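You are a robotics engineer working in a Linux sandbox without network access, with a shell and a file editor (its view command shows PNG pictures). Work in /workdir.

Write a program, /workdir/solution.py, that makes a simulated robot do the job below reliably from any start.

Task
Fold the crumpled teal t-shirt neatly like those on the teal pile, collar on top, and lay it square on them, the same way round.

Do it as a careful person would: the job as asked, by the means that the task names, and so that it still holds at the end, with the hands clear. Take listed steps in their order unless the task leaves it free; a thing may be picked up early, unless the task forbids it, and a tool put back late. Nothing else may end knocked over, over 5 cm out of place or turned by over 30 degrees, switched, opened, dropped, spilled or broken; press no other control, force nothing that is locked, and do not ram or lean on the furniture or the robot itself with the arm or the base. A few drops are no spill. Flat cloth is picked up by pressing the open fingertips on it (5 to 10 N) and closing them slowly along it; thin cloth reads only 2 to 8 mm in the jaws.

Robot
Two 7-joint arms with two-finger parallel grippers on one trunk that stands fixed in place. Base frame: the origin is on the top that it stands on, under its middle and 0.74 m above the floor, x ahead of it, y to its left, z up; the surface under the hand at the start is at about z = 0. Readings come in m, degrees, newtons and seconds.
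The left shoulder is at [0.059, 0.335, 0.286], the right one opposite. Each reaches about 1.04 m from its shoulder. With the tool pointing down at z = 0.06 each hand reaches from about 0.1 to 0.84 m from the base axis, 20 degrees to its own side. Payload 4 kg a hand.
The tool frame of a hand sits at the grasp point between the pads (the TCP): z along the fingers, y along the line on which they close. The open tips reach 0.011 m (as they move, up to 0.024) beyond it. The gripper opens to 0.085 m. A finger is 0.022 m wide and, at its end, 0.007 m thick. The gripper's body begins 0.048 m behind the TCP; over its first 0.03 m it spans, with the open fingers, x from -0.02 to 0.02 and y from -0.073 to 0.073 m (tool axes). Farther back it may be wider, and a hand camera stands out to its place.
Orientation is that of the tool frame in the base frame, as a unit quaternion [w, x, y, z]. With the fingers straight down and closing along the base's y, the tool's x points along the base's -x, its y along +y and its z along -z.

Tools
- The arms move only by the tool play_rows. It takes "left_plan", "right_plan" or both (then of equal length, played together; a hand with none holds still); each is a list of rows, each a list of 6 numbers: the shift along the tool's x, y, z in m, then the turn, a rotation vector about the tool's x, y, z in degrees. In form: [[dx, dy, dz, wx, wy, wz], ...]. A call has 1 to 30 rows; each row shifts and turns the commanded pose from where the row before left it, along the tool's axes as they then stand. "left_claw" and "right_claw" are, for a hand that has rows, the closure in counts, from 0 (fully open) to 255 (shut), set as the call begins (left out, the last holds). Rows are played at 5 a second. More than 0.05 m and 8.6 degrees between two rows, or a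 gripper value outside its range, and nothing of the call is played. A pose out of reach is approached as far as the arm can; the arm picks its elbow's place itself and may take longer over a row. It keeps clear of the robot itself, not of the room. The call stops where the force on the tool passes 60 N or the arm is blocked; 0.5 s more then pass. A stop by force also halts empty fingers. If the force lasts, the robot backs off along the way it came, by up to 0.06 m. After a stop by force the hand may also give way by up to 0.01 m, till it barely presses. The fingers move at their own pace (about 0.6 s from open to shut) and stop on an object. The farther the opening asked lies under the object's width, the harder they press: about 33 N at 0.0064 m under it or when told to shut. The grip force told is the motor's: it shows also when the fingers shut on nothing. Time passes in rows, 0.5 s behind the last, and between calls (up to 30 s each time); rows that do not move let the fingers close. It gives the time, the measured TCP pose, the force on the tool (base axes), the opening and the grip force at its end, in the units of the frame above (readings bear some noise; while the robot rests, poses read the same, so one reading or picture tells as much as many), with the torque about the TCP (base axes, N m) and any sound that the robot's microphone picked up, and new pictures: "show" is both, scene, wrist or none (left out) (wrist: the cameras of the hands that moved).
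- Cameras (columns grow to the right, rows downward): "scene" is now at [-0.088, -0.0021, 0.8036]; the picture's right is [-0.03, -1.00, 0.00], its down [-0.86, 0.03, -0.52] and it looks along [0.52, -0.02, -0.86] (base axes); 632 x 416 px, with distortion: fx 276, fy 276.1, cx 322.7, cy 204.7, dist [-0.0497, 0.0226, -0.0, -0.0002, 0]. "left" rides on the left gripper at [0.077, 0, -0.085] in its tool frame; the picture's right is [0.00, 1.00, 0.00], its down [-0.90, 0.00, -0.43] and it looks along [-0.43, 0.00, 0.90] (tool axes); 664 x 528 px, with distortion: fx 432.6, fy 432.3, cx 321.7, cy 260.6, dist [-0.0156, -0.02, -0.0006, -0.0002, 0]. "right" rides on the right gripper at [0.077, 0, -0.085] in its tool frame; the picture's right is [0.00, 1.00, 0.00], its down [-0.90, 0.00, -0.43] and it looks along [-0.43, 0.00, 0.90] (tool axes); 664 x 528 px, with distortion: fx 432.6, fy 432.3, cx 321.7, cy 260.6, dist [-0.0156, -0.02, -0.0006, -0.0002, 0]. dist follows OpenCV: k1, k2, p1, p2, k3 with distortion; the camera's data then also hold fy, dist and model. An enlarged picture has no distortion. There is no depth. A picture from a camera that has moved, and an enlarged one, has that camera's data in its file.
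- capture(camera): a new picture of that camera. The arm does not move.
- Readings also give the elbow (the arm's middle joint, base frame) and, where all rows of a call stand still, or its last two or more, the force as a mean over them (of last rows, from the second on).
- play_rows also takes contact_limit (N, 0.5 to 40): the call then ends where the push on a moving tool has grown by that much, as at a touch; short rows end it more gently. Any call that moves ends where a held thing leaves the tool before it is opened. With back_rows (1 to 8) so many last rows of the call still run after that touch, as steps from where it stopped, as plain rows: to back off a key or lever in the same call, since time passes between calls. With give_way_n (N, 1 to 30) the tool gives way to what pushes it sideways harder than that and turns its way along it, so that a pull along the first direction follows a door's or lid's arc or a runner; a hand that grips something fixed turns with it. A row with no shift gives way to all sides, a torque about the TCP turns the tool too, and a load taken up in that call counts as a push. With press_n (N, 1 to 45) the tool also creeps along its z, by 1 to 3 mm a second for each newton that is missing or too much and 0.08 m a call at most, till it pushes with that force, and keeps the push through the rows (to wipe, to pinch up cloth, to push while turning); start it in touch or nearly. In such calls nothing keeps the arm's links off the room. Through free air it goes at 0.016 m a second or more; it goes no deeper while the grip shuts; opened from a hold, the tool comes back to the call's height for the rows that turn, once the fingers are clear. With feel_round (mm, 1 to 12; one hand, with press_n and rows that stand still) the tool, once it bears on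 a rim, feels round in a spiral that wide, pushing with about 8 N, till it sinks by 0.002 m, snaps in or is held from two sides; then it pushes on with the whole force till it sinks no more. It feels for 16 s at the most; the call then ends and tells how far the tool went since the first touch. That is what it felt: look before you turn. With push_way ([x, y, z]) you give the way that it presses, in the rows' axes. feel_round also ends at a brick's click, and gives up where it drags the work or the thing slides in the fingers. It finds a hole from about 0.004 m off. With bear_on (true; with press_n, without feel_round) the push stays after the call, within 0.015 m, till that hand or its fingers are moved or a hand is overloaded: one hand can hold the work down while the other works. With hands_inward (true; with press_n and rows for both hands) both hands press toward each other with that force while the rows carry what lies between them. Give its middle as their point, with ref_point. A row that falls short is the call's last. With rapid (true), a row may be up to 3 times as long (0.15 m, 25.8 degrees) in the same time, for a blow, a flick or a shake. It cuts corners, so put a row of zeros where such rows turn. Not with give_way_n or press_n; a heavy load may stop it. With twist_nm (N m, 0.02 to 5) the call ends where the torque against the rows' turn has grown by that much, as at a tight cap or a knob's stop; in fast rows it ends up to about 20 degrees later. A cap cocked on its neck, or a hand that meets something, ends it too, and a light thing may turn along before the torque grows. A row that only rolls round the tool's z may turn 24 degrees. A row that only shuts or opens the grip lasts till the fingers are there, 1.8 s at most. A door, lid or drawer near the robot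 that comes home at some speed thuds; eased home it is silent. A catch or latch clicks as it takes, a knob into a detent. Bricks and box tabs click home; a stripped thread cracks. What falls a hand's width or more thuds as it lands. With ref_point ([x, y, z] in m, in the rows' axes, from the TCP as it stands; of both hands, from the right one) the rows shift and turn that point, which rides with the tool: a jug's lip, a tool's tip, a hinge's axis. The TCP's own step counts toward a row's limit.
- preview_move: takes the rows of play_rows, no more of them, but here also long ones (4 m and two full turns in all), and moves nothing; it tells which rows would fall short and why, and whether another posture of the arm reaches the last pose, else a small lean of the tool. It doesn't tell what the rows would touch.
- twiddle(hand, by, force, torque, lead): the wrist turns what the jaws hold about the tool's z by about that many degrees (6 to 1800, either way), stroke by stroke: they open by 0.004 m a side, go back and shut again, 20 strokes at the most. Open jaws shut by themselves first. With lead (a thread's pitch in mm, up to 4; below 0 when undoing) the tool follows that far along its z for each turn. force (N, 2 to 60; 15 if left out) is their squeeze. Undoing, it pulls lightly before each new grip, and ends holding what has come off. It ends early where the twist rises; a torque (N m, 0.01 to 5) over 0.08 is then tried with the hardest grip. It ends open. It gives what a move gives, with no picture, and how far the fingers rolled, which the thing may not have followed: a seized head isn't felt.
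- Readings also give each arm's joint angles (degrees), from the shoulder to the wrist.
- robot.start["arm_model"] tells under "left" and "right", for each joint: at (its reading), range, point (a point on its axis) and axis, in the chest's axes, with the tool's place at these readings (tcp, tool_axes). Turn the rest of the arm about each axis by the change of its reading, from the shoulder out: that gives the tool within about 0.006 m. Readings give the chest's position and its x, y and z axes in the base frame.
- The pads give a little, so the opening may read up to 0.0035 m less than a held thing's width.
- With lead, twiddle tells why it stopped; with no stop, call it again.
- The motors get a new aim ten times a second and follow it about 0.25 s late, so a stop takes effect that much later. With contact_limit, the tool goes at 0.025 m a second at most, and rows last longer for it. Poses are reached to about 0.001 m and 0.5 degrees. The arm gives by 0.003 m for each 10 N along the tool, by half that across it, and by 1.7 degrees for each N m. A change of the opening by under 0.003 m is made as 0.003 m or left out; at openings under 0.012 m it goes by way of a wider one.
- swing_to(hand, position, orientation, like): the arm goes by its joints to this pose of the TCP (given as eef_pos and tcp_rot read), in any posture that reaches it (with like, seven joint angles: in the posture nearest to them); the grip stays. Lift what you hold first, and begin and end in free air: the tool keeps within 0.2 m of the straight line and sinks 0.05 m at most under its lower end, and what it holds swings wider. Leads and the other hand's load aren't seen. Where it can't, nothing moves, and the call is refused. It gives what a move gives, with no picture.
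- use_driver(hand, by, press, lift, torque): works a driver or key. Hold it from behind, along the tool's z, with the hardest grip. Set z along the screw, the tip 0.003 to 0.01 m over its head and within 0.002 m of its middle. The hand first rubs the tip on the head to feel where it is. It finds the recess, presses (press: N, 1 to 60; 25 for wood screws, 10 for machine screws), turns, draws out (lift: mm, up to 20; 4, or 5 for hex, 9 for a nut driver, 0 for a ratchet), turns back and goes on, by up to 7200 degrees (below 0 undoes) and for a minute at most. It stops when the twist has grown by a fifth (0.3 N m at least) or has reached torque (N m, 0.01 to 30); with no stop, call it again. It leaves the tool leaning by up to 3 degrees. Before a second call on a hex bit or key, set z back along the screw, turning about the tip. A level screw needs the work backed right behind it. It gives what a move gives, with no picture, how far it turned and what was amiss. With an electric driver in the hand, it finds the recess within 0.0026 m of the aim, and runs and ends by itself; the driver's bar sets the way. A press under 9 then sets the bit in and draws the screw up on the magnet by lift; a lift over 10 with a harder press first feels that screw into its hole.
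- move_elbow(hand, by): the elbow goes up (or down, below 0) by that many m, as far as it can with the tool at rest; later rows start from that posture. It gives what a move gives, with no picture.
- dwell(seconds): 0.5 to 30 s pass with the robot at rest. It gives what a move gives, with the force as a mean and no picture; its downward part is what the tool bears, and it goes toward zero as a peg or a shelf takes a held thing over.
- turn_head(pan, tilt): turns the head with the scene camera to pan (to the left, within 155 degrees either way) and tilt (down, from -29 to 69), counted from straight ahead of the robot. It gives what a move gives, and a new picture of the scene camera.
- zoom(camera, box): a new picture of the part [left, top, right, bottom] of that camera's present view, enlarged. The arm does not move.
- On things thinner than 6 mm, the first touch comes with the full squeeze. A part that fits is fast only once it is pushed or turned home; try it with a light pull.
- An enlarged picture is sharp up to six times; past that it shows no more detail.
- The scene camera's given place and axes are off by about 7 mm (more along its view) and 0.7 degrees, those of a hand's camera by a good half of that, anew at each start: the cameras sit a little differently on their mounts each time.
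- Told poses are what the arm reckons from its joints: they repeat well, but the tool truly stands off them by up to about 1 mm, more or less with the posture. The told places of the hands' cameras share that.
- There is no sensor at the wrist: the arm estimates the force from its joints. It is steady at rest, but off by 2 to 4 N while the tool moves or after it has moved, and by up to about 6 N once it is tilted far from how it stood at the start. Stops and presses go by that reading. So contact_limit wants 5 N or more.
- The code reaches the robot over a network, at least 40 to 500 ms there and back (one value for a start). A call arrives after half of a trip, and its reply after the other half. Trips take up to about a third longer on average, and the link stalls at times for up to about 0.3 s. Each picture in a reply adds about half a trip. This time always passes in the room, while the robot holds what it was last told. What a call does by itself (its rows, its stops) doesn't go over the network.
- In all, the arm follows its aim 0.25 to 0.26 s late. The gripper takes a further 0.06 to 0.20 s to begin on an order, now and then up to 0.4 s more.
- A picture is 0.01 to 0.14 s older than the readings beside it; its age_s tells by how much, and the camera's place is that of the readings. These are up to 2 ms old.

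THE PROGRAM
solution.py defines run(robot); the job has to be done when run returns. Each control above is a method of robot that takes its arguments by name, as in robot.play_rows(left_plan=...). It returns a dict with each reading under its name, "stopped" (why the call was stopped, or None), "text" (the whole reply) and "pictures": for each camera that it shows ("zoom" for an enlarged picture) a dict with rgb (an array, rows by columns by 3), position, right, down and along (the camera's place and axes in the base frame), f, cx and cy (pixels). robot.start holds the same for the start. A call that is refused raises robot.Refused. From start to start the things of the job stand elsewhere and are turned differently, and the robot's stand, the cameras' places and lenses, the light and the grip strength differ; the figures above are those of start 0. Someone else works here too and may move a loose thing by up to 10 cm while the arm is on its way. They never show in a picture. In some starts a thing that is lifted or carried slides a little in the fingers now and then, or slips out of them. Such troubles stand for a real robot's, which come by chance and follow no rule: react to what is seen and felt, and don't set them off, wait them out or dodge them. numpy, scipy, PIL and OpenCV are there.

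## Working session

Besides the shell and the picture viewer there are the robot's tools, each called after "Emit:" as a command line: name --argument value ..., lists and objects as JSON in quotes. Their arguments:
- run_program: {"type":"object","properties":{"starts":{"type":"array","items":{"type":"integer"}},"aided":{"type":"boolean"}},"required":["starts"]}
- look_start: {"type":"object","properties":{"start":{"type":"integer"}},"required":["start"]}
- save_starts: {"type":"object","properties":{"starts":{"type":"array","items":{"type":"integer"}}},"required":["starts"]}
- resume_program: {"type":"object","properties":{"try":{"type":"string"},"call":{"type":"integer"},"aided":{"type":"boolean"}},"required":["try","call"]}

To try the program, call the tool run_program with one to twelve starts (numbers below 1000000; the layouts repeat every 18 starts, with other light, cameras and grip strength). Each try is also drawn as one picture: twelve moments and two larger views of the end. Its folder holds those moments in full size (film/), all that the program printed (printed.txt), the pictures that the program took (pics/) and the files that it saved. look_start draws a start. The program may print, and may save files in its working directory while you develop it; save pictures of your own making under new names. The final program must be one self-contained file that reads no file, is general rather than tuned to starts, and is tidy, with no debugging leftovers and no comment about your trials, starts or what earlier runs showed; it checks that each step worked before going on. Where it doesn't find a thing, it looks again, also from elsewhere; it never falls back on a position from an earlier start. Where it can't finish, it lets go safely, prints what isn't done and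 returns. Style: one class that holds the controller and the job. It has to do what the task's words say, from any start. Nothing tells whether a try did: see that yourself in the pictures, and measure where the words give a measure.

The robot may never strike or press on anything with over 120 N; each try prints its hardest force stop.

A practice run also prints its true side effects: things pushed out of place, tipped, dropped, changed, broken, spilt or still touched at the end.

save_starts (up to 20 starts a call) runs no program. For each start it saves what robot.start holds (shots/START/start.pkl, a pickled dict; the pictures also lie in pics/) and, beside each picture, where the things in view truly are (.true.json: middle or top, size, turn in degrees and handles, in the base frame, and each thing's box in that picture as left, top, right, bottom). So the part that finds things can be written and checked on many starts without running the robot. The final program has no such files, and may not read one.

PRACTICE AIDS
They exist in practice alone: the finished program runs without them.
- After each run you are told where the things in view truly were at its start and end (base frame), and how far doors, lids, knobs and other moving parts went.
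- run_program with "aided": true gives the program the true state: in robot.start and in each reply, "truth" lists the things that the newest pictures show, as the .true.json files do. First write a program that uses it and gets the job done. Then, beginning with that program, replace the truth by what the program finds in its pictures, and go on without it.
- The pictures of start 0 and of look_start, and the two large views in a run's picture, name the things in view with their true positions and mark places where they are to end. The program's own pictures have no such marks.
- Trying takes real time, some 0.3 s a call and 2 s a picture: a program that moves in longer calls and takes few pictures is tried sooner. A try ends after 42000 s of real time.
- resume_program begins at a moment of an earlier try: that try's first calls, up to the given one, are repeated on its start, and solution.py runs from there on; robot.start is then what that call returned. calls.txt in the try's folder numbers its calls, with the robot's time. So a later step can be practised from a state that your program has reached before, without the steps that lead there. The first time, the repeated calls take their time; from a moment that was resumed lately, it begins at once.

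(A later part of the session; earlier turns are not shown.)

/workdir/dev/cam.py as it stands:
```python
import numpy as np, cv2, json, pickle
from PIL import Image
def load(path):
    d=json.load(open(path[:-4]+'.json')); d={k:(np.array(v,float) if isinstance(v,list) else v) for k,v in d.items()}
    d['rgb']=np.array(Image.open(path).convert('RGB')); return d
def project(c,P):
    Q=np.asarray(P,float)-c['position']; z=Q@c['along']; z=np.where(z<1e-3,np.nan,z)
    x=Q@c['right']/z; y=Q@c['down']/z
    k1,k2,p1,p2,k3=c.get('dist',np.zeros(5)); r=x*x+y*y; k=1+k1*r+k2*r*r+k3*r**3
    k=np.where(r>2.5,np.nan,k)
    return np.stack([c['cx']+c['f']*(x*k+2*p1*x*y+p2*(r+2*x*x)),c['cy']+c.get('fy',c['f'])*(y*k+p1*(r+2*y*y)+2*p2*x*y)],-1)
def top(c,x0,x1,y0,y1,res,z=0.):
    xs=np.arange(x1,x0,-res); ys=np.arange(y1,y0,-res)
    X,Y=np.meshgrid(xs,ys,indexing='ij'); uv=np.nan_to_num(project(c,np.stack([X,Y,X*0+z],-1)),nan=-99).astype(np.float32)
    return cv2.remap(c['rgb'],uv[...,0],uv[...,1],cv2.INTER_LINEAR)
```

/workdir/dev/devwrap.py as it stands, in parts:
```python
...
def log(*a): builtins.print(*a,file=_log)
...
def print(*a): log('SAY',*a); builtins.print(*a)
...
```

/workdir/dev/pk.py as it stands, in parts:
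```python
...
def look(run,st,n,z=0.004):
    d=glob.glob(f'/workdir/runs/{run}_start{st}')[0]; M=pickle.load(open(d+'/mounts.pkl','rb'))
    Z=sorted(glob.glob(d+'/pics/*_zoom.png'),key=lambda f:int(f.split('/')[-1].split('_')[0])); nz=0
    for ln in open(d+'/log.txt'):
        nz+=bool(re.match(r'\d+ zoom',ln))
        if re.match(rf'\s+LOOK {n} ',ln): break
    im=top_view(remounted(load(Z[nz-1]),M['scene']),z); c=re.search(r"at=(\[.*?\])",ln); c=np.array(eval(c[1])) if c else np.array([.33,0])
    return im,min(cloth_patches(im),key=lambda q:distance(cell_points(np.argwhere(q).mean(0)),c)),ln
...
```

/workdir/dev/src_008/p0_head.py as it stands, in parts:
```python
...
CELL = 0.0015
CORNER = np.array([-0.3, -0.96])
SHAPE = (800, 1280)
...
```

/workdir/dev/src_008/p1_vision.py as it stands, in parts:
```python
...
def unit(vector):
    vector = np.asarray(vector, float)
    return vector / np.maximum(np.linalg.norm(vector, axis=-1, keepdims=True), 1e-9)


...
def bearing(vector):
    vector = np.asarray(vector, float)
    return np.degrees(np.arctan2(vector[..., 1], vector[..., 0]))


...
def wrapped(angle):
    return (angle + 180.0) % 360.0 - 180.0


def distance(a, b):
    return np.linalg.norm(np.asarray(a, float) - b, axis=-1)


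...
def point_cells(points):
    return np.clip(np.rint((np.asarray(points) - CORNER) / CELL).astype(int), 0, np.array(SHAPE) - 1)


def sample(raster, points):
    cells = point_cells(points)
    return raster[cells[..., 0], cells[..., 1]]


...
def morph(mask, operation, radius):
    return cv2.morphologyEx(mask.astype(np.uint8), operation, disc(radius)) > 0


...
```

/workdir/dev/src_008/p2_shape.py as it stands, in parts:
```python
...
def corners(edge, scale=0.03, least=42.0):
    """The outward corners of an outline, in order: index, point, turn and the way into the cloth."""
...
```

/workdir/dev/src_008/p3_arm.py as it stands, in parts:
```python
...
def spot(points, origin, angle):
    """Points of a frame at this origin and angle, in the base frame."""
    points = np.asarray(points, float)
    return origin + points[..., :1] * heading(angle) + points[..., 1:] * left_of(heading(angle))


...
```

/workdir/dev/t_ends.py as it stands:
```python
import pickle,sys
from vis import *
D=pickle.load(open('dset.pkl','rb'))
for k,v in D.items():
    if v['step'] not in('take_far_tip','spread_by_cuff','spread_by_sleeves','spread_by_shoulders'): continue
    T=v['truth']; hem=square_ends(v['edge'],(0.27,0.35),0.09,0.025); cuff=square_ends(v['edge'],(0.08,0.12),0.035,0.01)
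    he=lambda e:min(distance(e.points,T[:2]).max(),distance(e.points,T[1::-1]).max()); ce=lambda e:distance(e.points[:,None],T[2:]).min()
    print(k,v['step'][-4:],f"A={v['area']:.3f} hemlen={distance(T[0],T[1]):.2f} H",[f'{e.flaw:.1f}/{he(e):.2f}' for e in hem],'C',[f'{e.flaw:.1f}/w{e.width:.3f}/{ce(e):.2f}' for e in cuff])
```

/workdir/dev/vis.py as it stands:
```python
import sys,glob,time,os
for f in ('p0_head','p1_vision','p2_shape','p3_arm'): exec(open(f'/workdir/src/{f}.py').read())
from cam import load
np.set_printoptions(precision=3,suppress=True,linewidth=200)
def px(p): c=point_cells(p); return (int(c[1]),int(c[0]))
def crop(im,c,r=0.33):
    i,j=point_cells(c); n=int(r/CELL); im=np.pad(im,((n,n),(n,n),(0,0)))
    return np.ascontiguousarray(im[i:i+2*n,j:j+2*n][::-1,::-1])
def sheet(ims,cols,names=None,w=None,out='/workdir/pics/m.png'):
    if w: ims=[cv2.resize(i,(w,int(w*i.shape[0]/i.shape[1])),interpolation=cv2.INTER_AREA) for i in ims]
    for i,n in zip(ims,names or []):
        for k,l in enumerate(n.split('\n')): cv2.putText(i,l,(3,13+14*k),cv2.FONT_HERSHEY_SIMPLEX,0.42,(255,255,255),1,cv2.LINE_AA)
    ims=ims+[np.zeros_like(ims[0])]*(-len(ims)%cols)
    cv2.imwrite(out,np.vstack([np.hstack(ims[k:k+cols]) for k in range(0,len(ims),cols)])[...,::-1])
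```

View /workdir/pics/m.png

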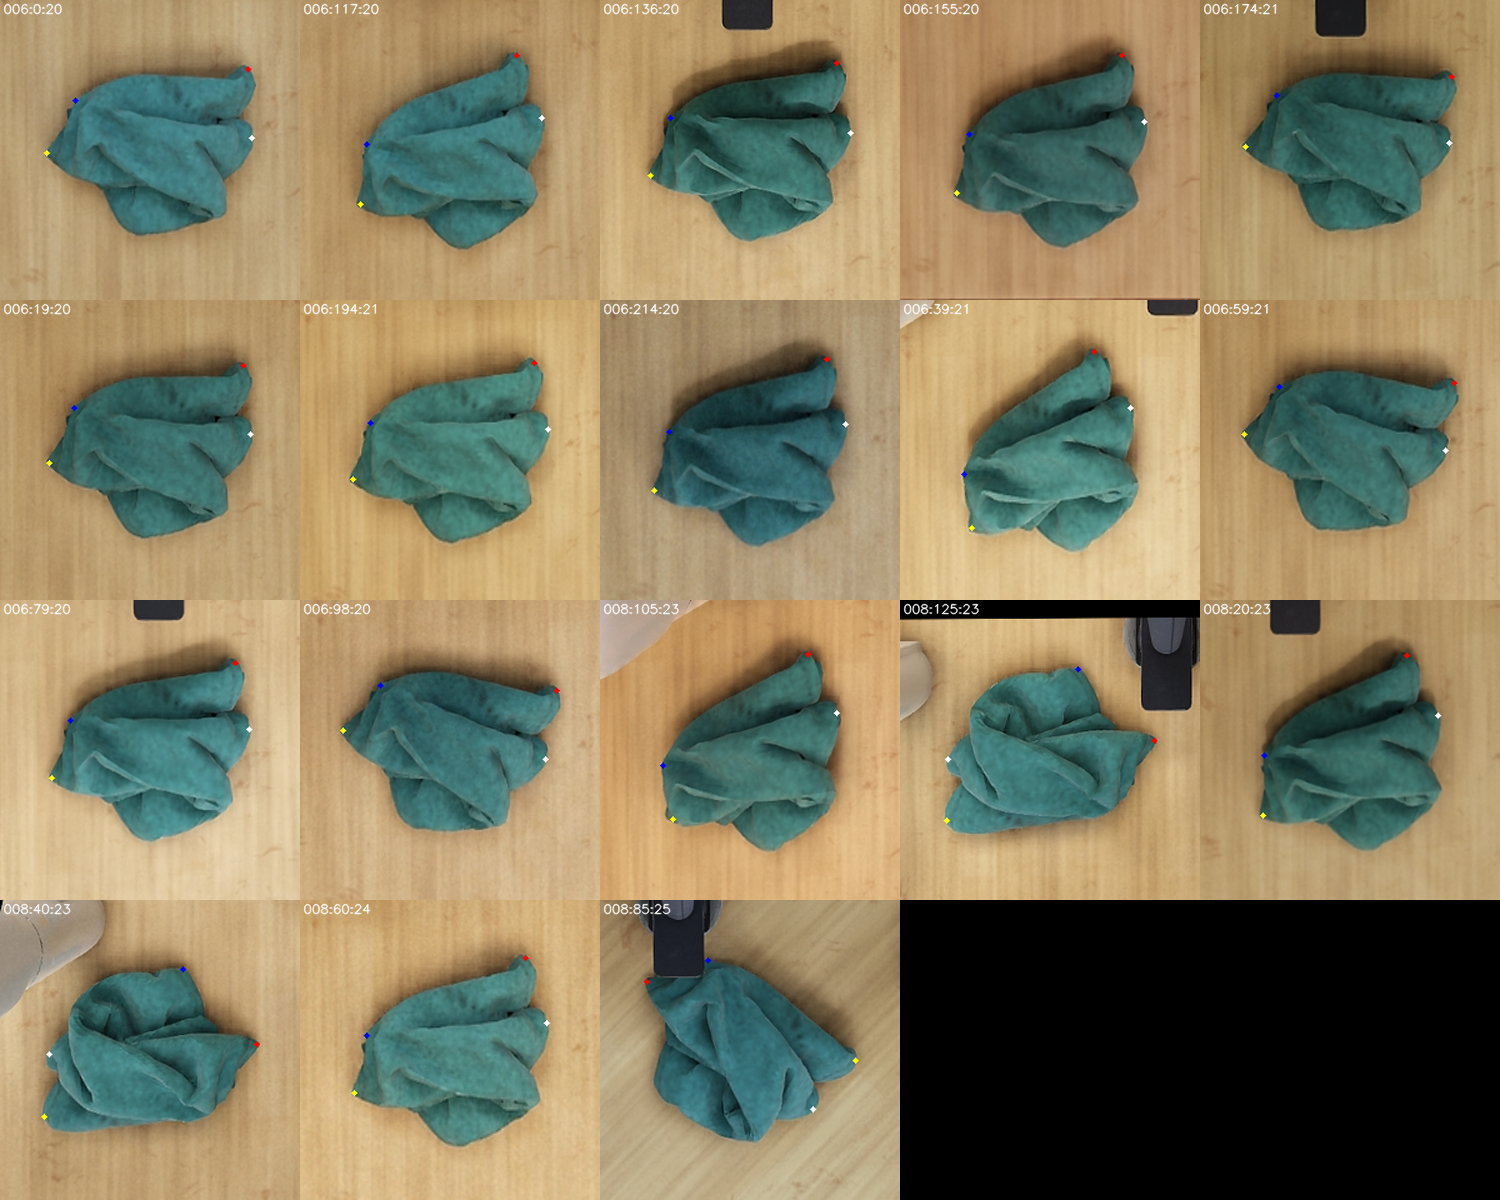

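```bash
cd /workdir/dev; cat > t_lobe.py <<'E'
import pickle,sys
from vis import *
D=pickle.load(open('dset.pkl','rb'))
def maskof(edge):
    m=np.zeros(SHAPE,np.uint8); cv2.fillPoly(m,[point_cells(edge)[:,::-1].astype(np.int32)],1); return m>0
for k,v in D.items():
    if v['step'] not in ('survey','heap'): continue
    m=maskof(v['edge']); T=v['truth']; e=v['edge']
    tips=sorted(corners(e,least=25),key=lambda t:-distance(t.point,v['centre']))[:2]
    tips.sort(key=lambda t:-distance(T,t.point).argmin())
    out=[]
    for t in tips:
        ar=[]
        for r in (0.03,0.045,0.06,0.075):
            lab=ndimage.label(m&~morph(morph(m,cv2.MORPH_OPEN,r),cv2.MORPH_DILATE,0.003))[0]
            l=sample(lab,t.point+0.003*t.inward); ar.append(int((lab==l).sum()*CELL**2*1e6) if l else 0)
        tu=[]
        for sp in (4,6,10,15,25,35):
            b,a=unit(e-np.roll(e,sp,0)),unit(np.roll(e,-sp,0)-e); turn=wrapped(bearing(a)-bearing(b)); tu.append(int(turn[(t.index+np.arange(-5,6))%len(e)].max()))
        out.append(f'tr={distance(T,t.point).argmin()} d={distance(t.point,v["centre"]):.3f} lobe={ar} turn={tu}')
    print(k,*out,sep=' | ')
E
python3 t_lobe.py
```

```text
006:0:20 | tr=3 d=0.141 lobe=[744, 1149, 1336, 2391] turn=[49, 64, 83, 98, 111, 106] | tr=2 d=0.135 lobe=[90, 405, 699, 1768] turn=[61, 70, 75, 79, 85, 86]
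006:117:20 | tr=3 d=0.141 lobe=[693, 1021, 1230, 2812] turn=[49, 68, 85, 99, 110, 104] | tr=2 d=0.131 lobe=[67, 317, 553, 2313] turn=[57, 65, 73, 76, 82, 84]
006:136:20 | tr=3 d=0.140 lobe=[585, 1041, 1298, 2718] turn=[53, 67, 81, 95, 107, 103] | tr=2 d=0.134 lobe=[114, 427, 753, 1894] turn=[61, 69, 77, 83, 87, 86]
006:155:20 | tr=3 d=0.141 lobe=[729, 1080, 1287, 2765] turn=[59, 73, 87, 102, 113, 106] | tr=2 d=0.131 lobe=[58, 263, 589, 2166] turn=[56, 63, 71, 74, 78, 83]
006:174:21 | tr=3 d=0.139 lobe=[571, 1109, 1368, 2479] turn=[49, 64, 80, 96, 107, 104] | tr=2 d=0.134 lobe=[121, 492, 756, 2025] turn=[56, 67, 78, 83, 89, 86]
006:19:20 | tr=3 d=0.141 lobe=[742, 1082, 1269, 2436] turn=[55, 70, 85, 101, 112, 105] | tr=2 d=0.133 lobe=[81, 344, 668, 2063] turn=[52, 64, 71, 76, 82, 84]
006:194:21 | tr=3 d=0.140 lobe=[668, 1064, 1282, 2805] turn=[60, 74, 86, 100, 110, 105] | tr=2 d=0.132 lobe=[69, 301, 621, 1887] turn=[57, 66, 73, 77, 83, 84]
006:214:20 | tr=3 d=0.140 lobe=[587, 1039, 1300, 2801] turn=[51, 65, 82, 95, 107, 103] | tr=2 d=0.132 lobe=[76, 317, 630, 2018] turn=[58, 64, 74, 77, 82, 84]
006:39:21 | tr=3 d=0.139 lobe=[562, 1055, 1390, 3357] turn=[64, 77, 82, 93, 103, 103] | tr=2 d=0.129 lobe=[74, 330, 762, 2079] turn=[59, 63, 72, 72, 83, 82]
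006:59:21 | tr=3 d=0.140 lobe=[774, 1080, 1264, 2418] turn=[56, 70, 86, 101, 112, 105] | tr=2 d=0.131 lobe=[49, 285, 697, 2238] turn=[53, 62, 70, 74, 80, 83]
006:79:20 | tr=3 d=0.140 lobe=[564, 1080, 1296, 2664] turn=[43, 60, 79, 97, 108, 103] | tr=2 d=0.134 lobe=[85, 405, 679, 1988] turn=[65, 72, 78, 83, 87, 86]
006:98:20 | tr=3 d=0.140 lobe=[666, 1071, 1275, 2301] turn=[54, 67, 82, 98, 110, 104] | tr=2 d=0.134 lobe=[112, 461, 713, 1995] turn=[57, 67, 75, 81, 86, 86]
008:105:23 | tr=3 d=0.140 lobe=[562, 1048, 1392, 3606] turn=[63, 77, 82, 94, 105, 104] | tr=2 d=0.125 lobe=[0, 279, 765, 2650] turn=[37, 47, 53, 64, 76, 79]
008:125:23 | tr=3 d=0.136 lobe=[0, 1075, 1662, 2164] turn=[29, 39, 53, 72, 93, 95] | tr=2 d=0.138 lobe=[452, 636, 828, 2362] turn=[68, 82, 97, 106, 105, 93]
008:127:23 | tr=3 d=0.140 lobe=[733, 1073, 1314, 2668] turn=[52, 68, 84, 100, 111, 106] | tr=2 d=0.132 lobe=[56, 337, 573, 2049] turn=[56, 66, 73, 77, 82, 84]
008:147:24 | tr=3 d=0.140 lobe=[555, 1028, 1296, 3298] turn=[52, 67, 79, 92, 104, 101] | tr=2 d=0.129 lobe=[94, 319, 740, 2274] turn=[52, 62, 71, 72, 82, 82]
008:167:23 | tr=3 d=0.141 lobe=[717, 1093, 1275, 2607] turn=[55, 69, 83, 101, 111, 104] | tr=2 d=0.132 lobe=[36, 303, 666, 1786] turn=[56, 64, 70, 74, 79, 83]
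008:187:21 | tr=3 d=0.139 lobe=[555, 1003, 1284, 2794] turn=[54, 69, 83, 97, 108, 103] | tr=2 d=0.132 lobe=[99, 438, 654, 1912] turn=[61, 71, 77, 82, 87, 86]
008:20:23 | tr=3 d=0.139 lobe=[537, 985, 1251, 2927] turn=[52, 65, 82, 95, 106, 100] | tr=2 d=0.132 lobe=[103, 375, 681, 2040] turn=[58, 68, 75, 81, 86, 85]
008:208:23 | tr=3 d=0.139 lobe=[594, 1057, 1320, 2623] turn=[53, 68, 83, 97, 107, 104] | tr=2 d=0.133 lobe=[92, 427, 708, 2040] turn=[60, 68, 76, 81, 87, 85]
008:228:23 | tr=3 d=0.139 lobe=[623, 1059, 1305, 2452] turn=[46, 60, 79, 93, 107, 103] | tr=2 d=0.135 lobe=[128, 508, 717, 2045] turn=[60, 71, 79, 85, 89, 87]
008:40:23 | tr=3 d=0.137 lobe=[0, 987, 1568, 2162] turn=[32, 37, 48, 67, 90, 95] | tr=2 d=0.140 lobe=[486, 724, 895, 2436] turn=[67, 81, 95, 105, 107, 95]
008:60:24 | tr=3 d=0.140 lobe=[702, 1059, 1307, 2722] turn=[55, 69, 85, 100, 111, 105] | tr=2 d=0.133 lobe=[101, 492, 742, 1908] turn=[62, 70, 76, 81, 87, 86]
008:85:25 | tr=3 d=0.139 lobe=[474, 1023, 1413, 1685] turn=[36, 51, 71, 87, 104, 103] | tr=2 d=0.140 lobe=[400, 888, 1140, 1451] turn=[65, 73, 87, 100, 108, 101]
```

```bash
cd /workdir/dev; cat > t_view.py <<'E'
import pickle,sys
from vis import *
D=pickle.load(open('dset.pkl','rb'))
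ims=[];names=[]
keys=[k for k in D if any(k.startswith(a+':') or k==a for a in sys.argv[2:])]
for k in keys:
    v=D[k]
    if v['step'] in('survey','heap') and len(sys.argv[1])>3: continue
    im=v['im'].copy(); i,j=v['ij']; n=220; T=v['truth']
    px=lambda p:tuple(int(x) for x in (point_cells(p)-[i-n,j-n])[::-1])
    for q,t in enumerate(T): cv2.circle(im,px(t),4,[(255,0,0),(255,0,0),(255,255,0),(255,255,0)][q],1)
    cv2.circle(im,px(v['neck']),4,(255,0,255),1)
    for c in corners(v['edge']): cv2.circle(im,px(c.point),2,(255,255,255),-1)
    s=int(sys.argv[1]); ims.append(cv2.resize(im[20:420,20:420],(s,s),interpolation=cv2.INTER_AREA)); names.append(f"{k} {v['step'][-7:]} A={v['area']:.3f}")
sheet(ims,1900//s,names)
E
python3 t_view.py 0380 008:40 008:85 008:125
```

```text
(no output)
```

View /workdir/pics/m.png

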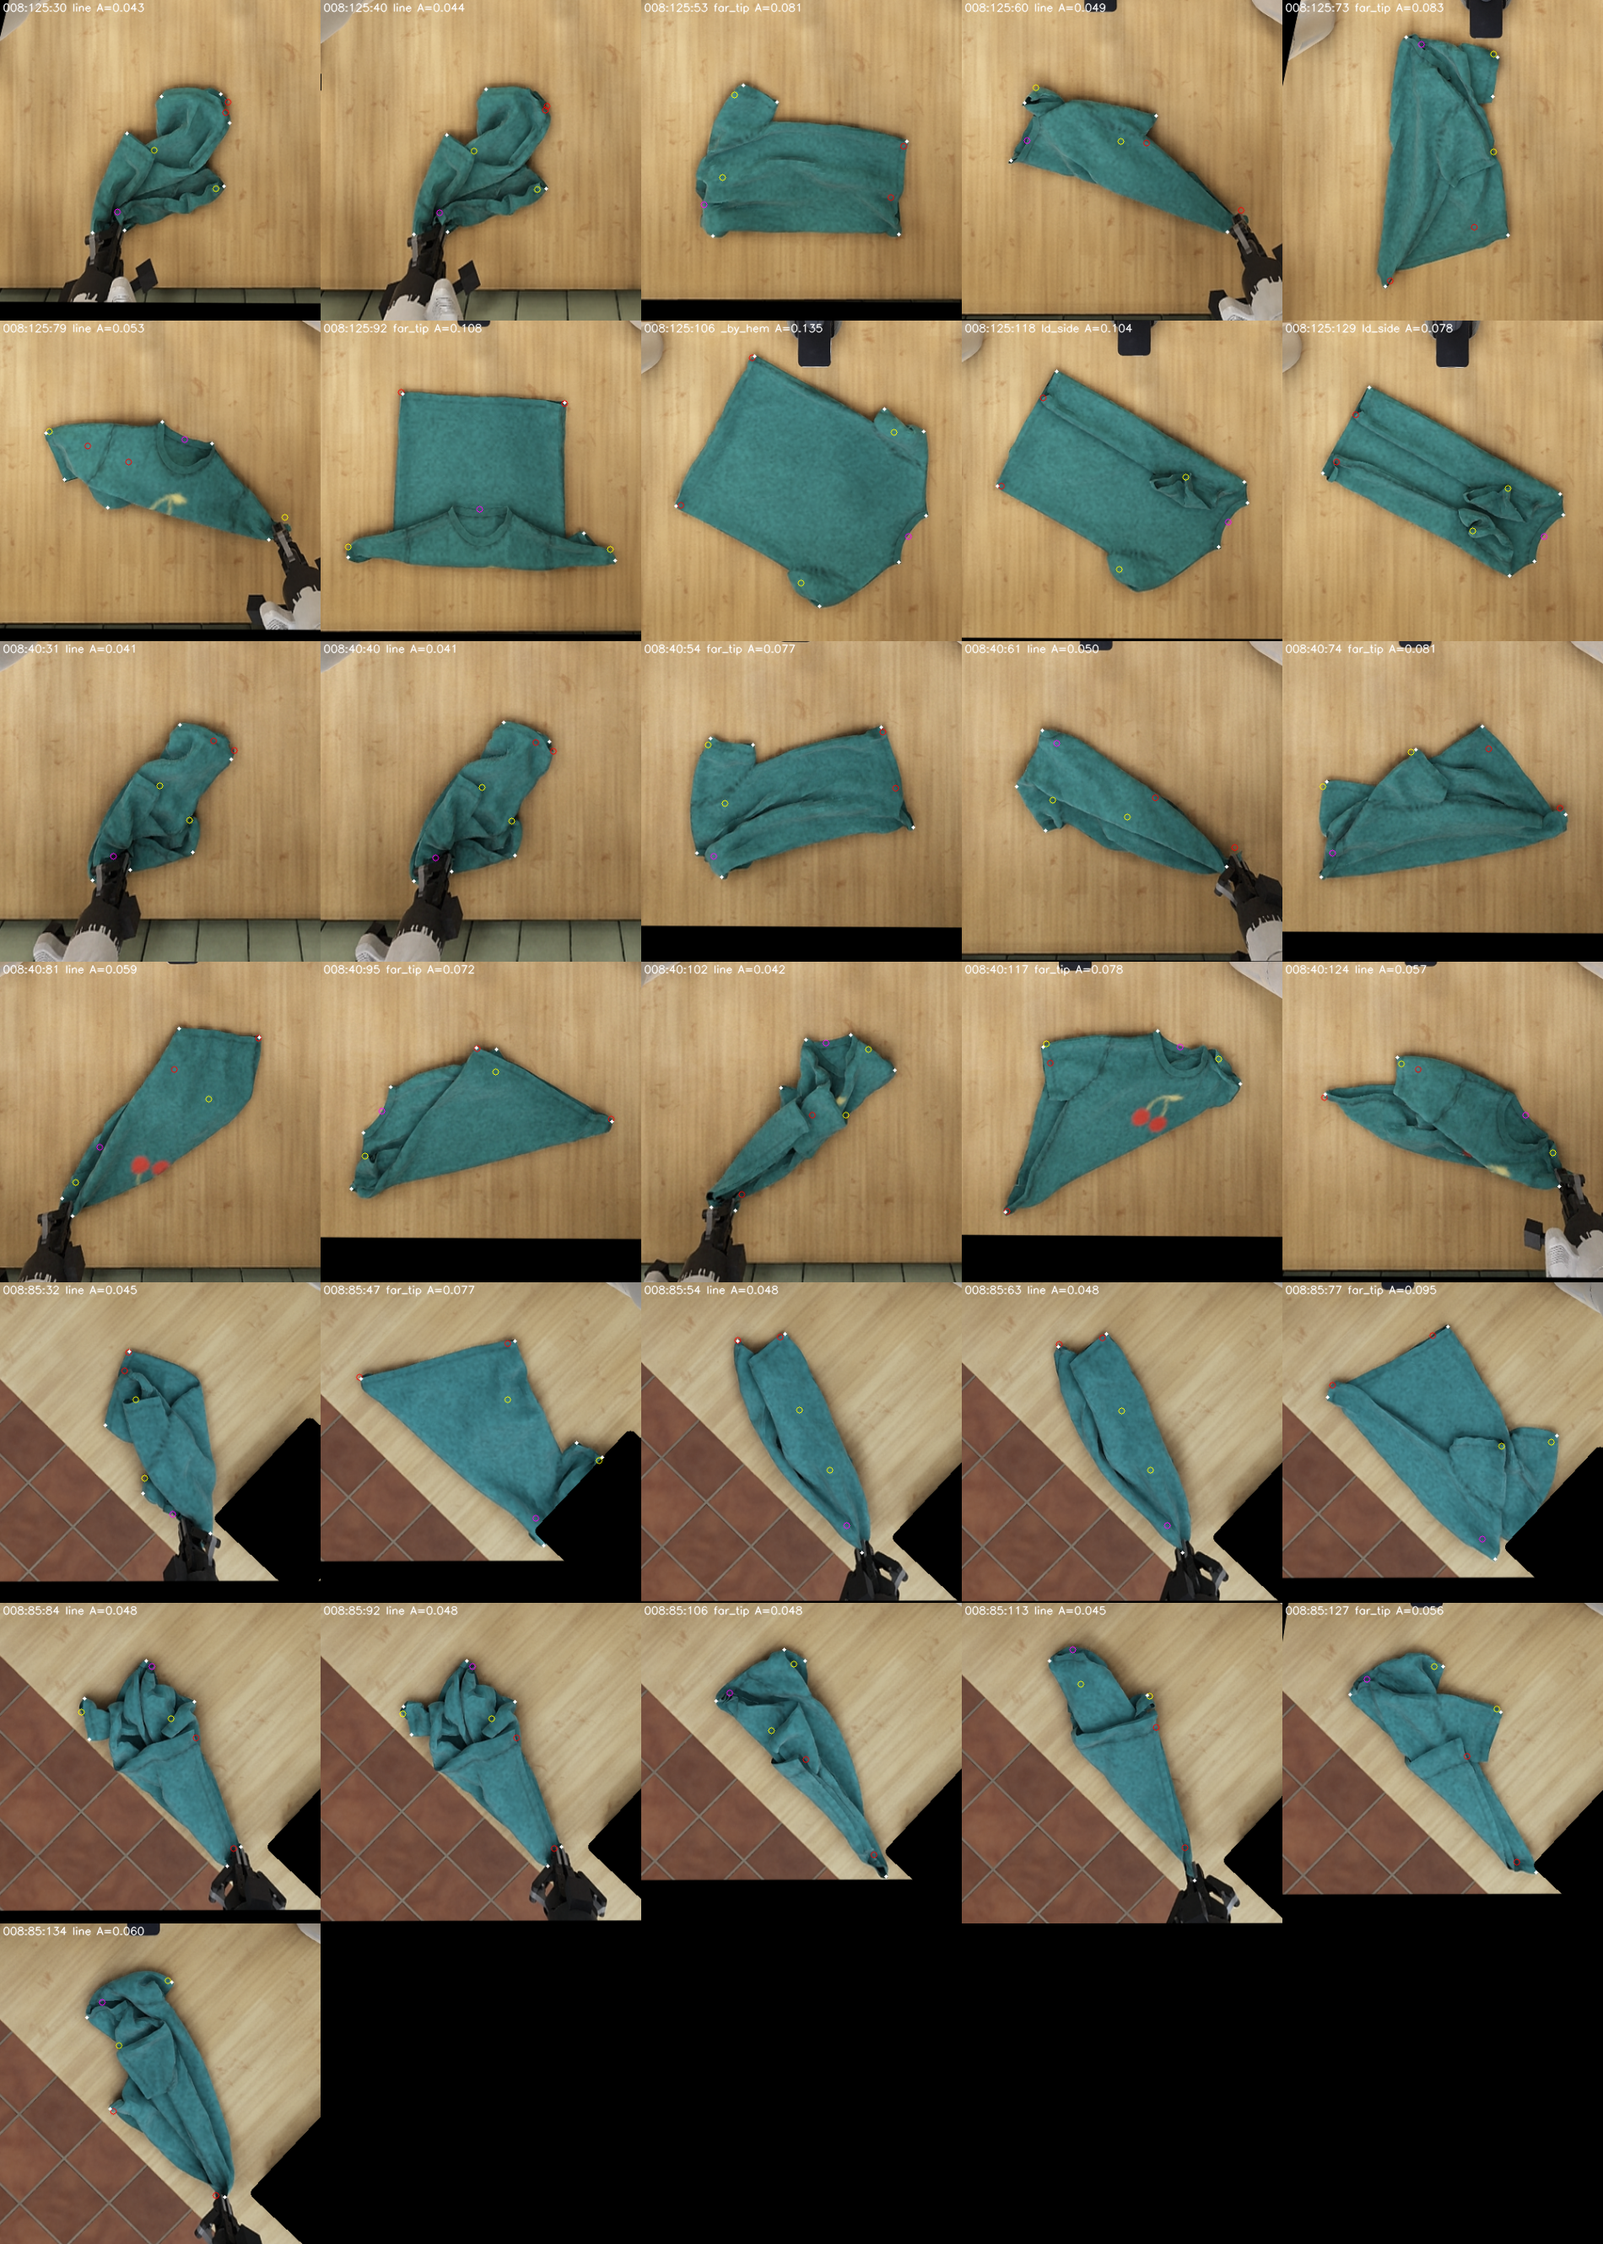

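```bash
cd /workdir/dev; python3 t_view.py 0316 008:127 008:167 008:187 008:147 008:20; python3 t_ends.py
```

```text
006:0:37 _tip A=0.102 hemlen=0.25 H [] C ['1.2/w0.095/0.01']
006:0:48 eves A=0.091 hemlen=0.29 H ['0.7/0.01'] C ['1.3/w0.091/0.01']
006:117:38 _tip A=0.101 hemlen=0.29 H ['1.6/0.01'] C ['1.6/w0.097/0.00']
006:117:67 _tip A=0.090 hemlen=0.19 H [] C ['1.0/w0.095/0.01']
006:136:38 _tip A=0.102 hemlen=0.24 H [] C ['1.1/w0.095/0.01']
006:136:49 eves A=0.090 hemlen=0.31 H ['0.6/0.01'] C ['1.9/w0.081/0.01']
006:155:38 _tip A=0.101 hemlen=0.29 H ['1.2/0.01'] C []
006:174:40 _tip A=0.097 hemlen=0.30 H ['0.7/0.01'] C []
006:19:37 _tip A=0.108 hemlen=0.30 H ['0.8/0.01', '1.5/0.31'] C ['1.9/w0.083/0.00']
006:194:39 _tip A=0.097 hemlen=0.26 H [] C ['1.1/w0.095/0.01']
006:194:50 eves A=0.093 hemlen=0.28 H ['0.9/0.01'] C ['1.3/w0.084/0.01']
006:194:80 _tip A=0.064 hemlen=0.21 H [] C []
006:39:39 _tip A=0.097 hemlen=0.23 H [] C ['1.0/w0.095/0.01']
006:39:50 eves A=0.089 hemlen=0.29 H ['1.0/0.01'] C []
006:59:38 _tip A=0.075 hemlen=0.22 H [] C ['1.2/w0.095/0.01']
006:59:49 eves A=0.099 hemlen=0.29 H ['1.0/0.01'] C []
006:79:37 _tip A=0.104 hemlen=0.25 H [] C ['1.0/w0.097/0.01']
006:79:48 eves A=0.095 hemlen=0.28 H ['1.1/0.01'] C ['1.4/w0.088/0.01']
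006:98:38 _tip A=0.099 hemlen=0.31 H ['0.8/0.01'] C []
006:98:69 _tip A=0.079 hemlen=0.21 H [] C []
008:105:43 _tip A=0.095 hemlen=0.31 H ['0.6/0.00'] C []
008:105:67 _tip A=0.072 hemlen=0.28 H [] C ['2.2/w0.087/0.01']
008:105:87 _tip A=0.100 hemlen=0.31 H ['0.8/0.00'] C []
008:105:110 _tip A=0.070 hemlen=0.18 H [] C ['2.0/w0.084/0.02']
008:125:53 _tip A=0.081 hemlen=0.10 H ['1.8/0.34'] C []
008:125:73 _tip A=0.083 hemlen=0.19 H [] C []
008:125:92 _tip A=0.108 hemlen=0.31 H ['0.4/0.00'] C []
008:127:46 _tip A=0.095 hemlen=0.30 H ['0.9/0.00'] C []
008:127:141 _tip A=0.059 hemlen=0.26 H ['2.1/0.03'] C []
008:147:46 _tip A=0.095 hemlen=0.28 H ['1.3/0.01'] C []
008:147:74 ders A=0.099 hemlen=0.29 H ['0.8/0.01'] C []
008:147:103 ders A=0.114 hemlen=0.31 H ['0.4/0.01'] C []
008:167:43 _tip A=0.095 hemlen=0.26 H [] C ['1.4/w0.094/0.01']
008:167:57 cuff A=0.092 hemlen=0.29 H ['0.7/0.01'] C ['1.2/w0.092/0.01']
008:187:42 _tip A=0.095 hemlen=0.27 H [] C ['1.1/w0.093/0.01']
008:187:57 cuff A=0.092 hemlen=0.29 H ['0.8/0.01'] C ['1.4/w0.084/0.01']
008:20:43 _tip A=0.093 hemlen=0.28 H [] C ['1.4/w0.089/0.01']
008:20:56 cuff A=0.107 hemlen=0.31 H ['0.7/0.01'] C []
008:208:44 _tip A=0.078 hemlen=0.20 H [] C ['1.3/w0.095/0.01']
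008:208:58 cuff A=0.103 hemlen=0.27 H ['1.3/0.02'] C []
008:208:123 _tip A=0.084 hemlen=0.26 H ['1.5/0.03'] C []
008:208:152 ders A=0.118 hemlen=0.28 H ['0.6/0.02'] C []
008:228:43 _tip A=0.094 hemlen=0.29 H ['1.0/0.01'] C []
008:40:54 _tip A=0.077 hemlen=0.11 H [] C []
008:40:74 _tip A=0.081 hemlen=0.17 H [] C []
008:40:95 _tip A=0.072 hemlen=0.28 H [] C []
008:40:117 _tip A=0.078 hemlen=0.29 H ['1.9/0.03'] C []
008:60:45 _tip A=0.077 hemlen=0.22 H [] C ['1.0/w0.095/0.01']
008:60:58 cuff A=0.097 hemlen=0.30 H ['0.9/0.01'] C []
008:85:47 _tip A=0.077 hemlen=0.28 H ['1.5/0.02'] C []
008:85:77 _tip A=0.095 hemlen=0.21 H [] C []
008:85:106 _tip A=0.048 hemlen=0.22 H [] C []
008:85:127 _tip A=0.056 hemlen=0.22 H [] C []
```

View /workdir/pics/m.png

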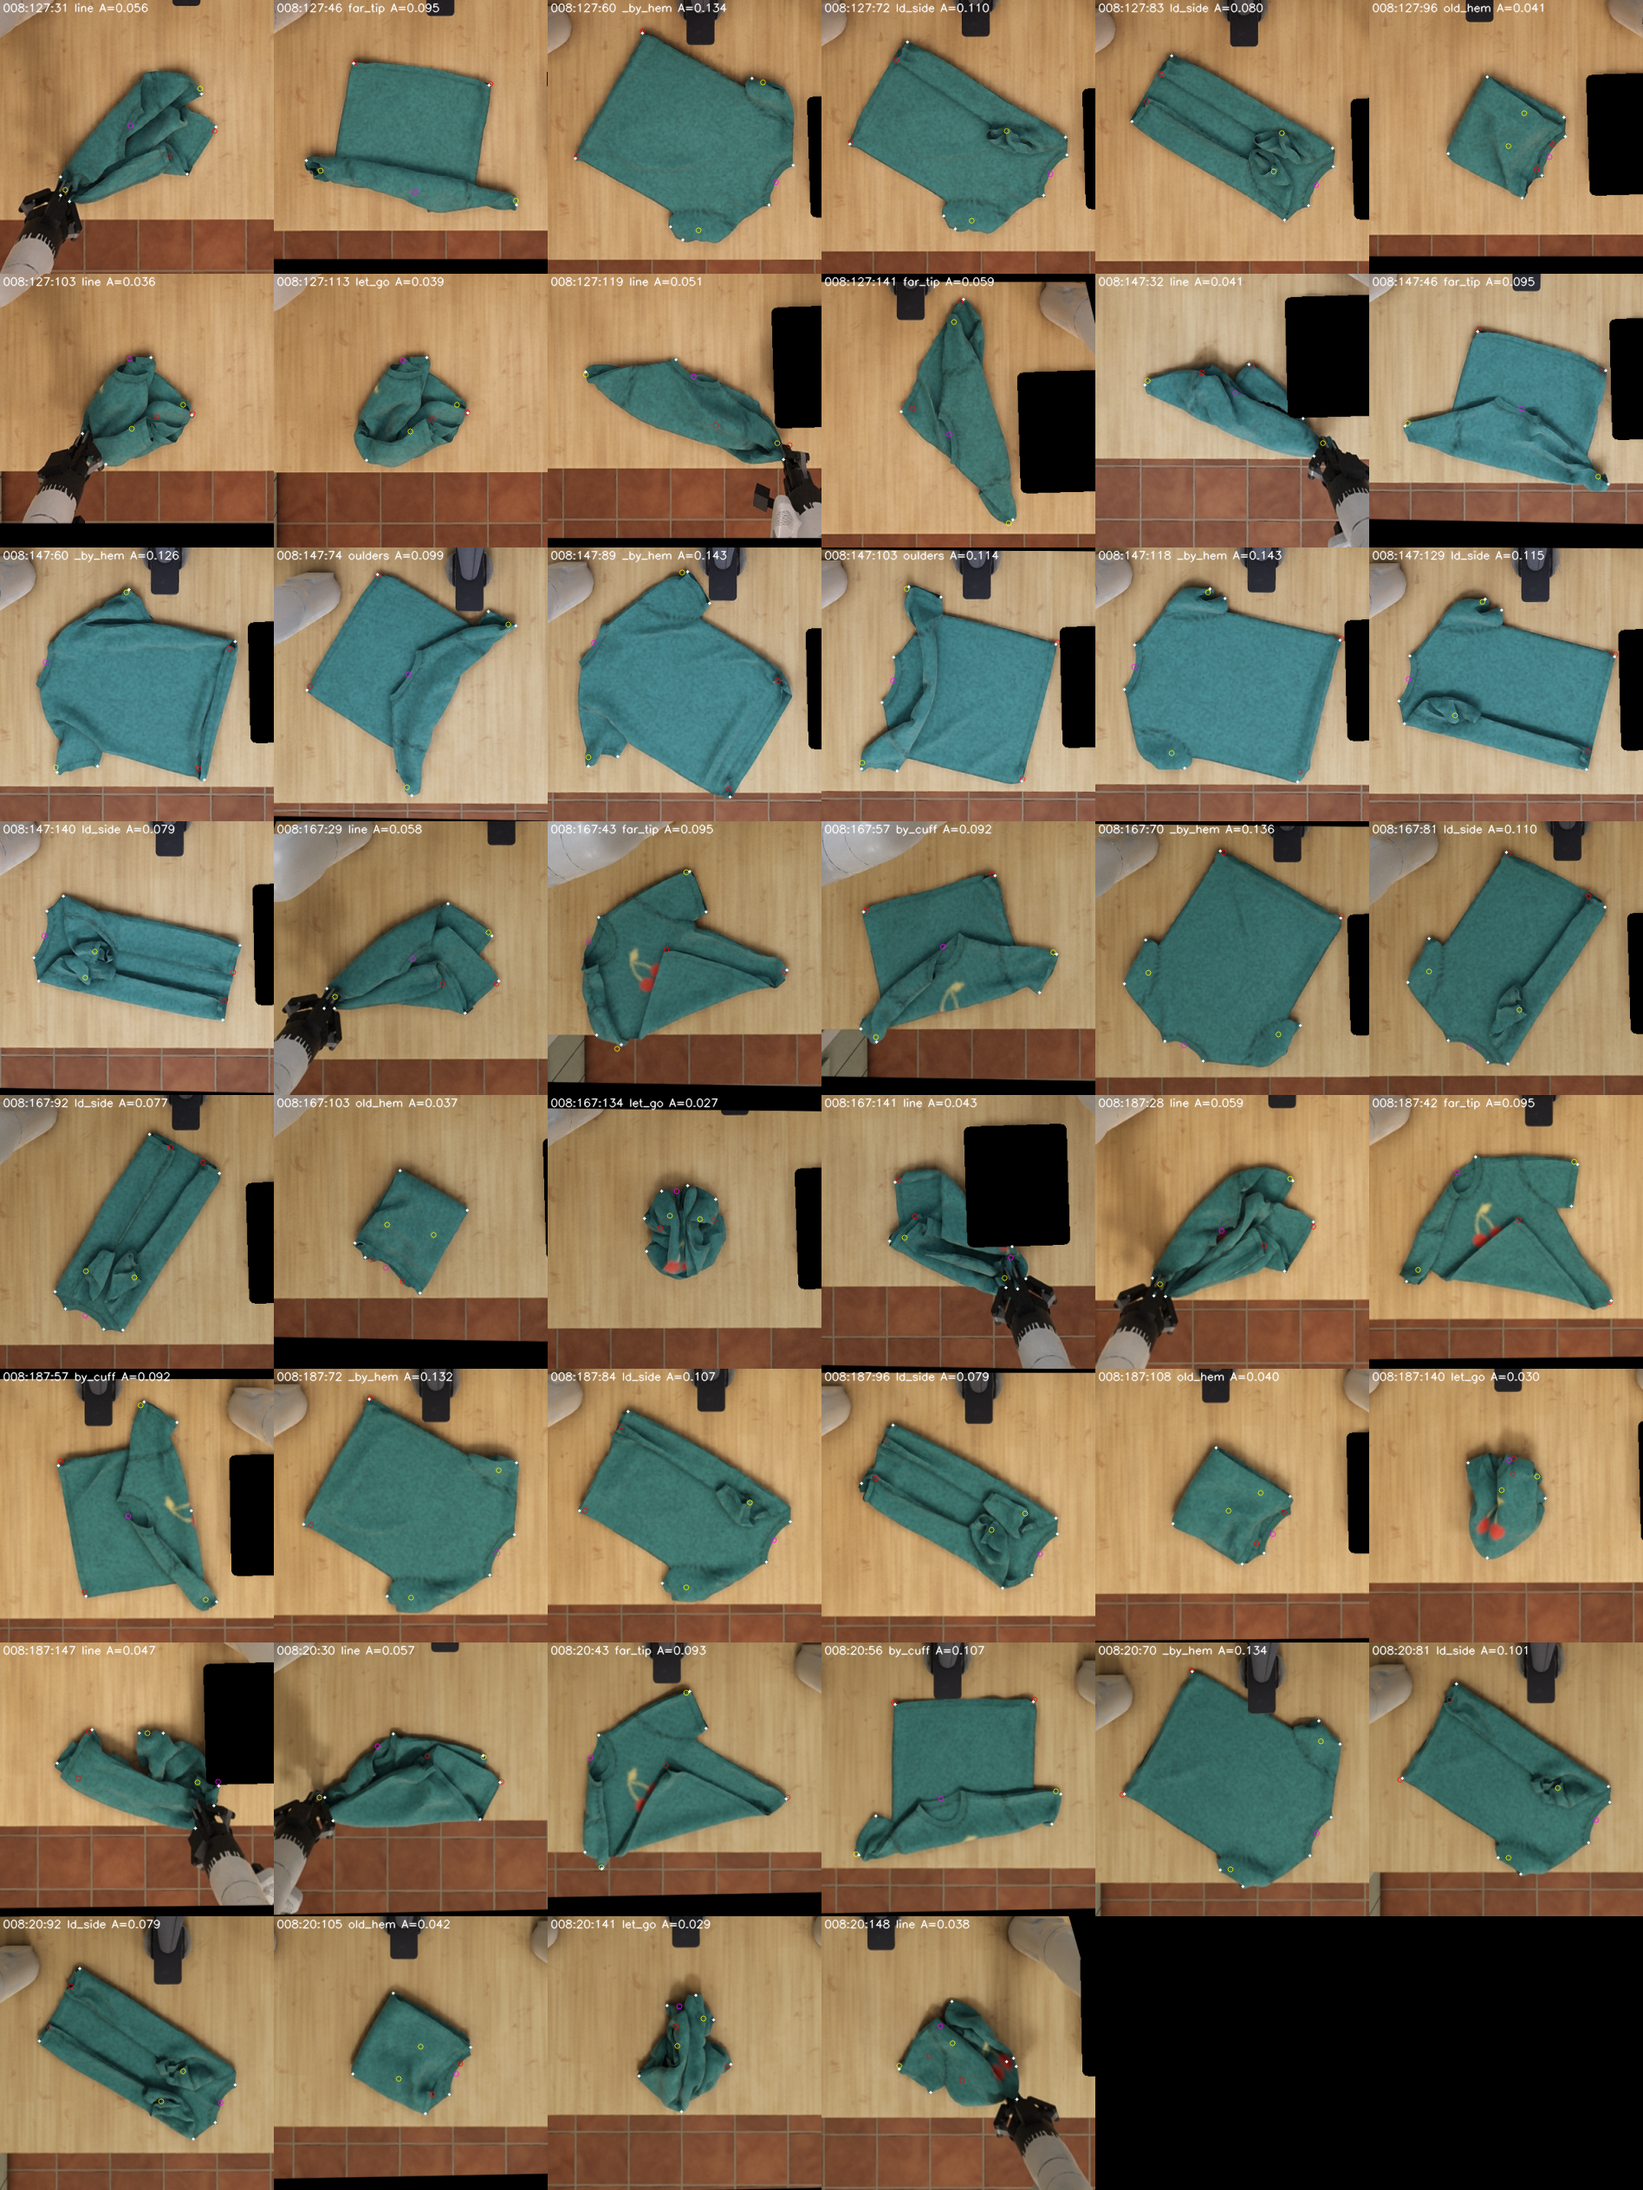

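```bash
cd /workdir/dev; cat slv.py pk.py; ls /workdir/runs | tr '\n' ' '; ls /workdir/runs/008_start127 /workdir/runs/008_start127/film; cat /workdir/shots/0/pics/*scene.true.json 2>/dev/null | head -c 1500
```

```text
import sys,re
from pk import *
run=sys.argv[1]; ims=[];names=[]
for st in sys.argv[2:]:
    L=open(f'/workdir/runs/{run}_start{st}/log.txt').read()
    i=L.index('== fold_side 1'); j=L.rindex('   LOOK',0,i); looks=re.findall(r"LOOK (\d+) .*?'top_z': ([\d.]+).*\n   FRAME o=\[(.*?)\] a=([-\d.]+)",L[j:])[:3]
    o=np.array(looks[0][2].split(),float); a=float(looks[0][3])
    for n,z,_,_ in looks:
        im,P,ln=look(run,st,n,0.008); u,v=np.meshgrid(np.linspace(.45,.18,162),np.linspace(.25,-.25,300),indexing='ij')
        c=((spot(np.stack([u,v],-1),o,a)-CORNER)/CELL).astype(np.float32); r=cv2.remap(im,c[...,1],c[...,0],cv2.INTER_CUBIC)
        r=np.clip(r.astype(float)*1.35-15,0,255).astype(np.uint8); ims.append(r); names.append(f'{st}:{n} z={z}')
sheet(ims,6,names)
"""pk.py run size half cols start:look ... : top views of the given LOOKs"""
import sys,re,glob,pickle
from vis import *
def look(run,st,n,z=0.004):
    d=glob.glob(f'/workdir/runs/{run}_start{st}')[0]; M=pickle.load(open(d+'/mounts.pkl','rb'))
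    Z=sorted(glob.glob(d+'/pics/*_zoom.png'),key=lambda f:int(f.split('/')[-1].split('_')[0])); nz=0
    for ln in open(d+'/log.txt'):
        nz+=bool(re.match(r'\d+ zoom',ln))
        if re.match(rf'\s+LOOK {n} ',ln): break
    im=top_view(remounted(load(Z[nz-1]),M['scene']),z); c=re.search(r"at=(\[.*?\])",ln); c=np.array(eval(c[1])) if c else np.array([.33,0])
    return im,min(cloth_patches(im),key=lambda q:distance(cell_points(np.argwhere(q).mean(0)),c)),ln
if __name__=='__main__':
    run,size,half,cols=sys.argv[1],int(sys.argv[2]),float(sys.argv[3]),int(sys.argv[4]); ims=[]
    for a in sys.argv[5:]:
        im,P,ln=look(run,*a.split(':')); c=np.argwhere(P); ims.append(cv2.resize(crop(im,cell_points((c.min(0)+c.max(0))/2),half),(size,size),interpolation=cv2.INTER_CUBIC))
    sheet(ims,cols,sys.argv[5:])
002_start0 003_start0 003_start18 003_start36 003_start54 004_start0 004_start108 004_start126 004_start18 004_start36 004_start54 004_start72 004_start90 005_start0 005_start13 005_start15 005_start2 005_start4 006_start0 006_start117 006_start136 006_start155 006_start174 006_start19 006_start194 006_start214 006_start39 006_start59 006_start79 006_start98 007_start0 007_start18 007_start36 007_start54 008_start105 008_start125 008_start127 008_start147 008_start167 008_start187 008_start20 008_start208 008_start228 008_start40 008_start60 008_start85 /workdir/runs/008_start127:
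calls.txt
film
film.png
log.txt
mounts.pkl
pics
printed.txt
solution.py

/workdir/runs/008_start127/film:
00_0s.png
01_15s.png
02_29s.png
03_69s.png
04_90s.png
05_115s.png
06_155s.png
07_187s.png
08_219s.png
09_262s.png
10_316s.png
11_359s.png
{"time_s": 0.0, "things": [{"name": "teal t-shirt", "centre": [0.361, 0.02, 0.026], "corners": [[0.433, 0.09, 0.031], [0.275, 0.123, 0.007], [0.313, -0.084, 0.008], [0.467, -0.03, 0.005]], "top_z": 0.073, "own_corners": [[0.344, 0.029, 0.001], [0.37, -0.033, 0.001], [0.387, -0.071, 0.005], [0.305, 0.101, 0.001]], "lies_open": 0.23, "neck": [0.346, -0.094, 0.001], "box": [277, 186, 353, 241]}, {"name": "folded teal t-shirt", "centre": [0.332, 0.443, 0.031], "size": [0.189, 0.229, 0.021], "yaw": 91.0, "tilt": 0, "foot_top_z": [0.021, 0.042], "box": [144, 194, 210, 257]}, {"name": "folded teal t-shirt", "centre": [0.334, 0.44, 0.01], "size": [0.189, 0.229, 0.021], "yaw": 89.0, "tilt": 0, "foot_top_z": [-0.002, 0.022], "box": [160, 196, 215, 257]}]}
```

```bash
cd /workdir/dev; cat > slv2.py <<'E'
import sys,re,glob
from vis import *
# raw zoom pictures at flat / half / strip / packet
run=sys.argv[1]; ims=[];names=[]
for st in sys.argv[2:]:
    d=f'/workdir/runs/{run}_start{st}'; L=open(d+'/log.txt').read(); M=pickle.load(open(d+'/mounts.pkl','rb')) if 0 else None
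    from pk import look
    i=L.index('== fold_side 1'); j=L.rindex('   LOOK',0,i); looks=re.findall(r"LOOK (\d+) .*?'top_z': ([\d.]+).*\n   FRAME o=\[(.*?)\] a=([-\d.]+)",L[j:])[:3]
    o=np.array(looks[0][2].split(),float); a=float(looks[0][3])
    for n,z,_,_ in looks[::2]:
        im,P,ln=look(run,st,n,0.008); u,v=np.meshgrid(np.linspace(.45,.17,345),np.linspace(.25,-.25,616),indexing='ij')
        c=((spot(np.stack([u,v],-1),o,a)-CORNER)/CELL).astype(np.float32); r=cv2.remap(im,c[...,1],c[...,0],cv2.INTER_CUBIC)
        r=np.clip(r.astype(float)*1.5-25,0,255).astype(np.uint8); r=r if n==looks[0][0] else r[:,150:466].copy(); ims.append(r); names.append(f'{st}:{n} z={z}')
        cv2.putText(r,names[-1],(3,13),cv2.FONT_HERSHEY_SIMPLEX,0.45,(255,255,255),1,cv2.LINE_AA)
ims=[np.hstack(ims[k:k+2]) for k in range(0,len(ims),2)]
sheet(ims,2)
E
python3 slv2.py 008 127 167 187 20 125 60 228 147
```

```text
(no output)
```

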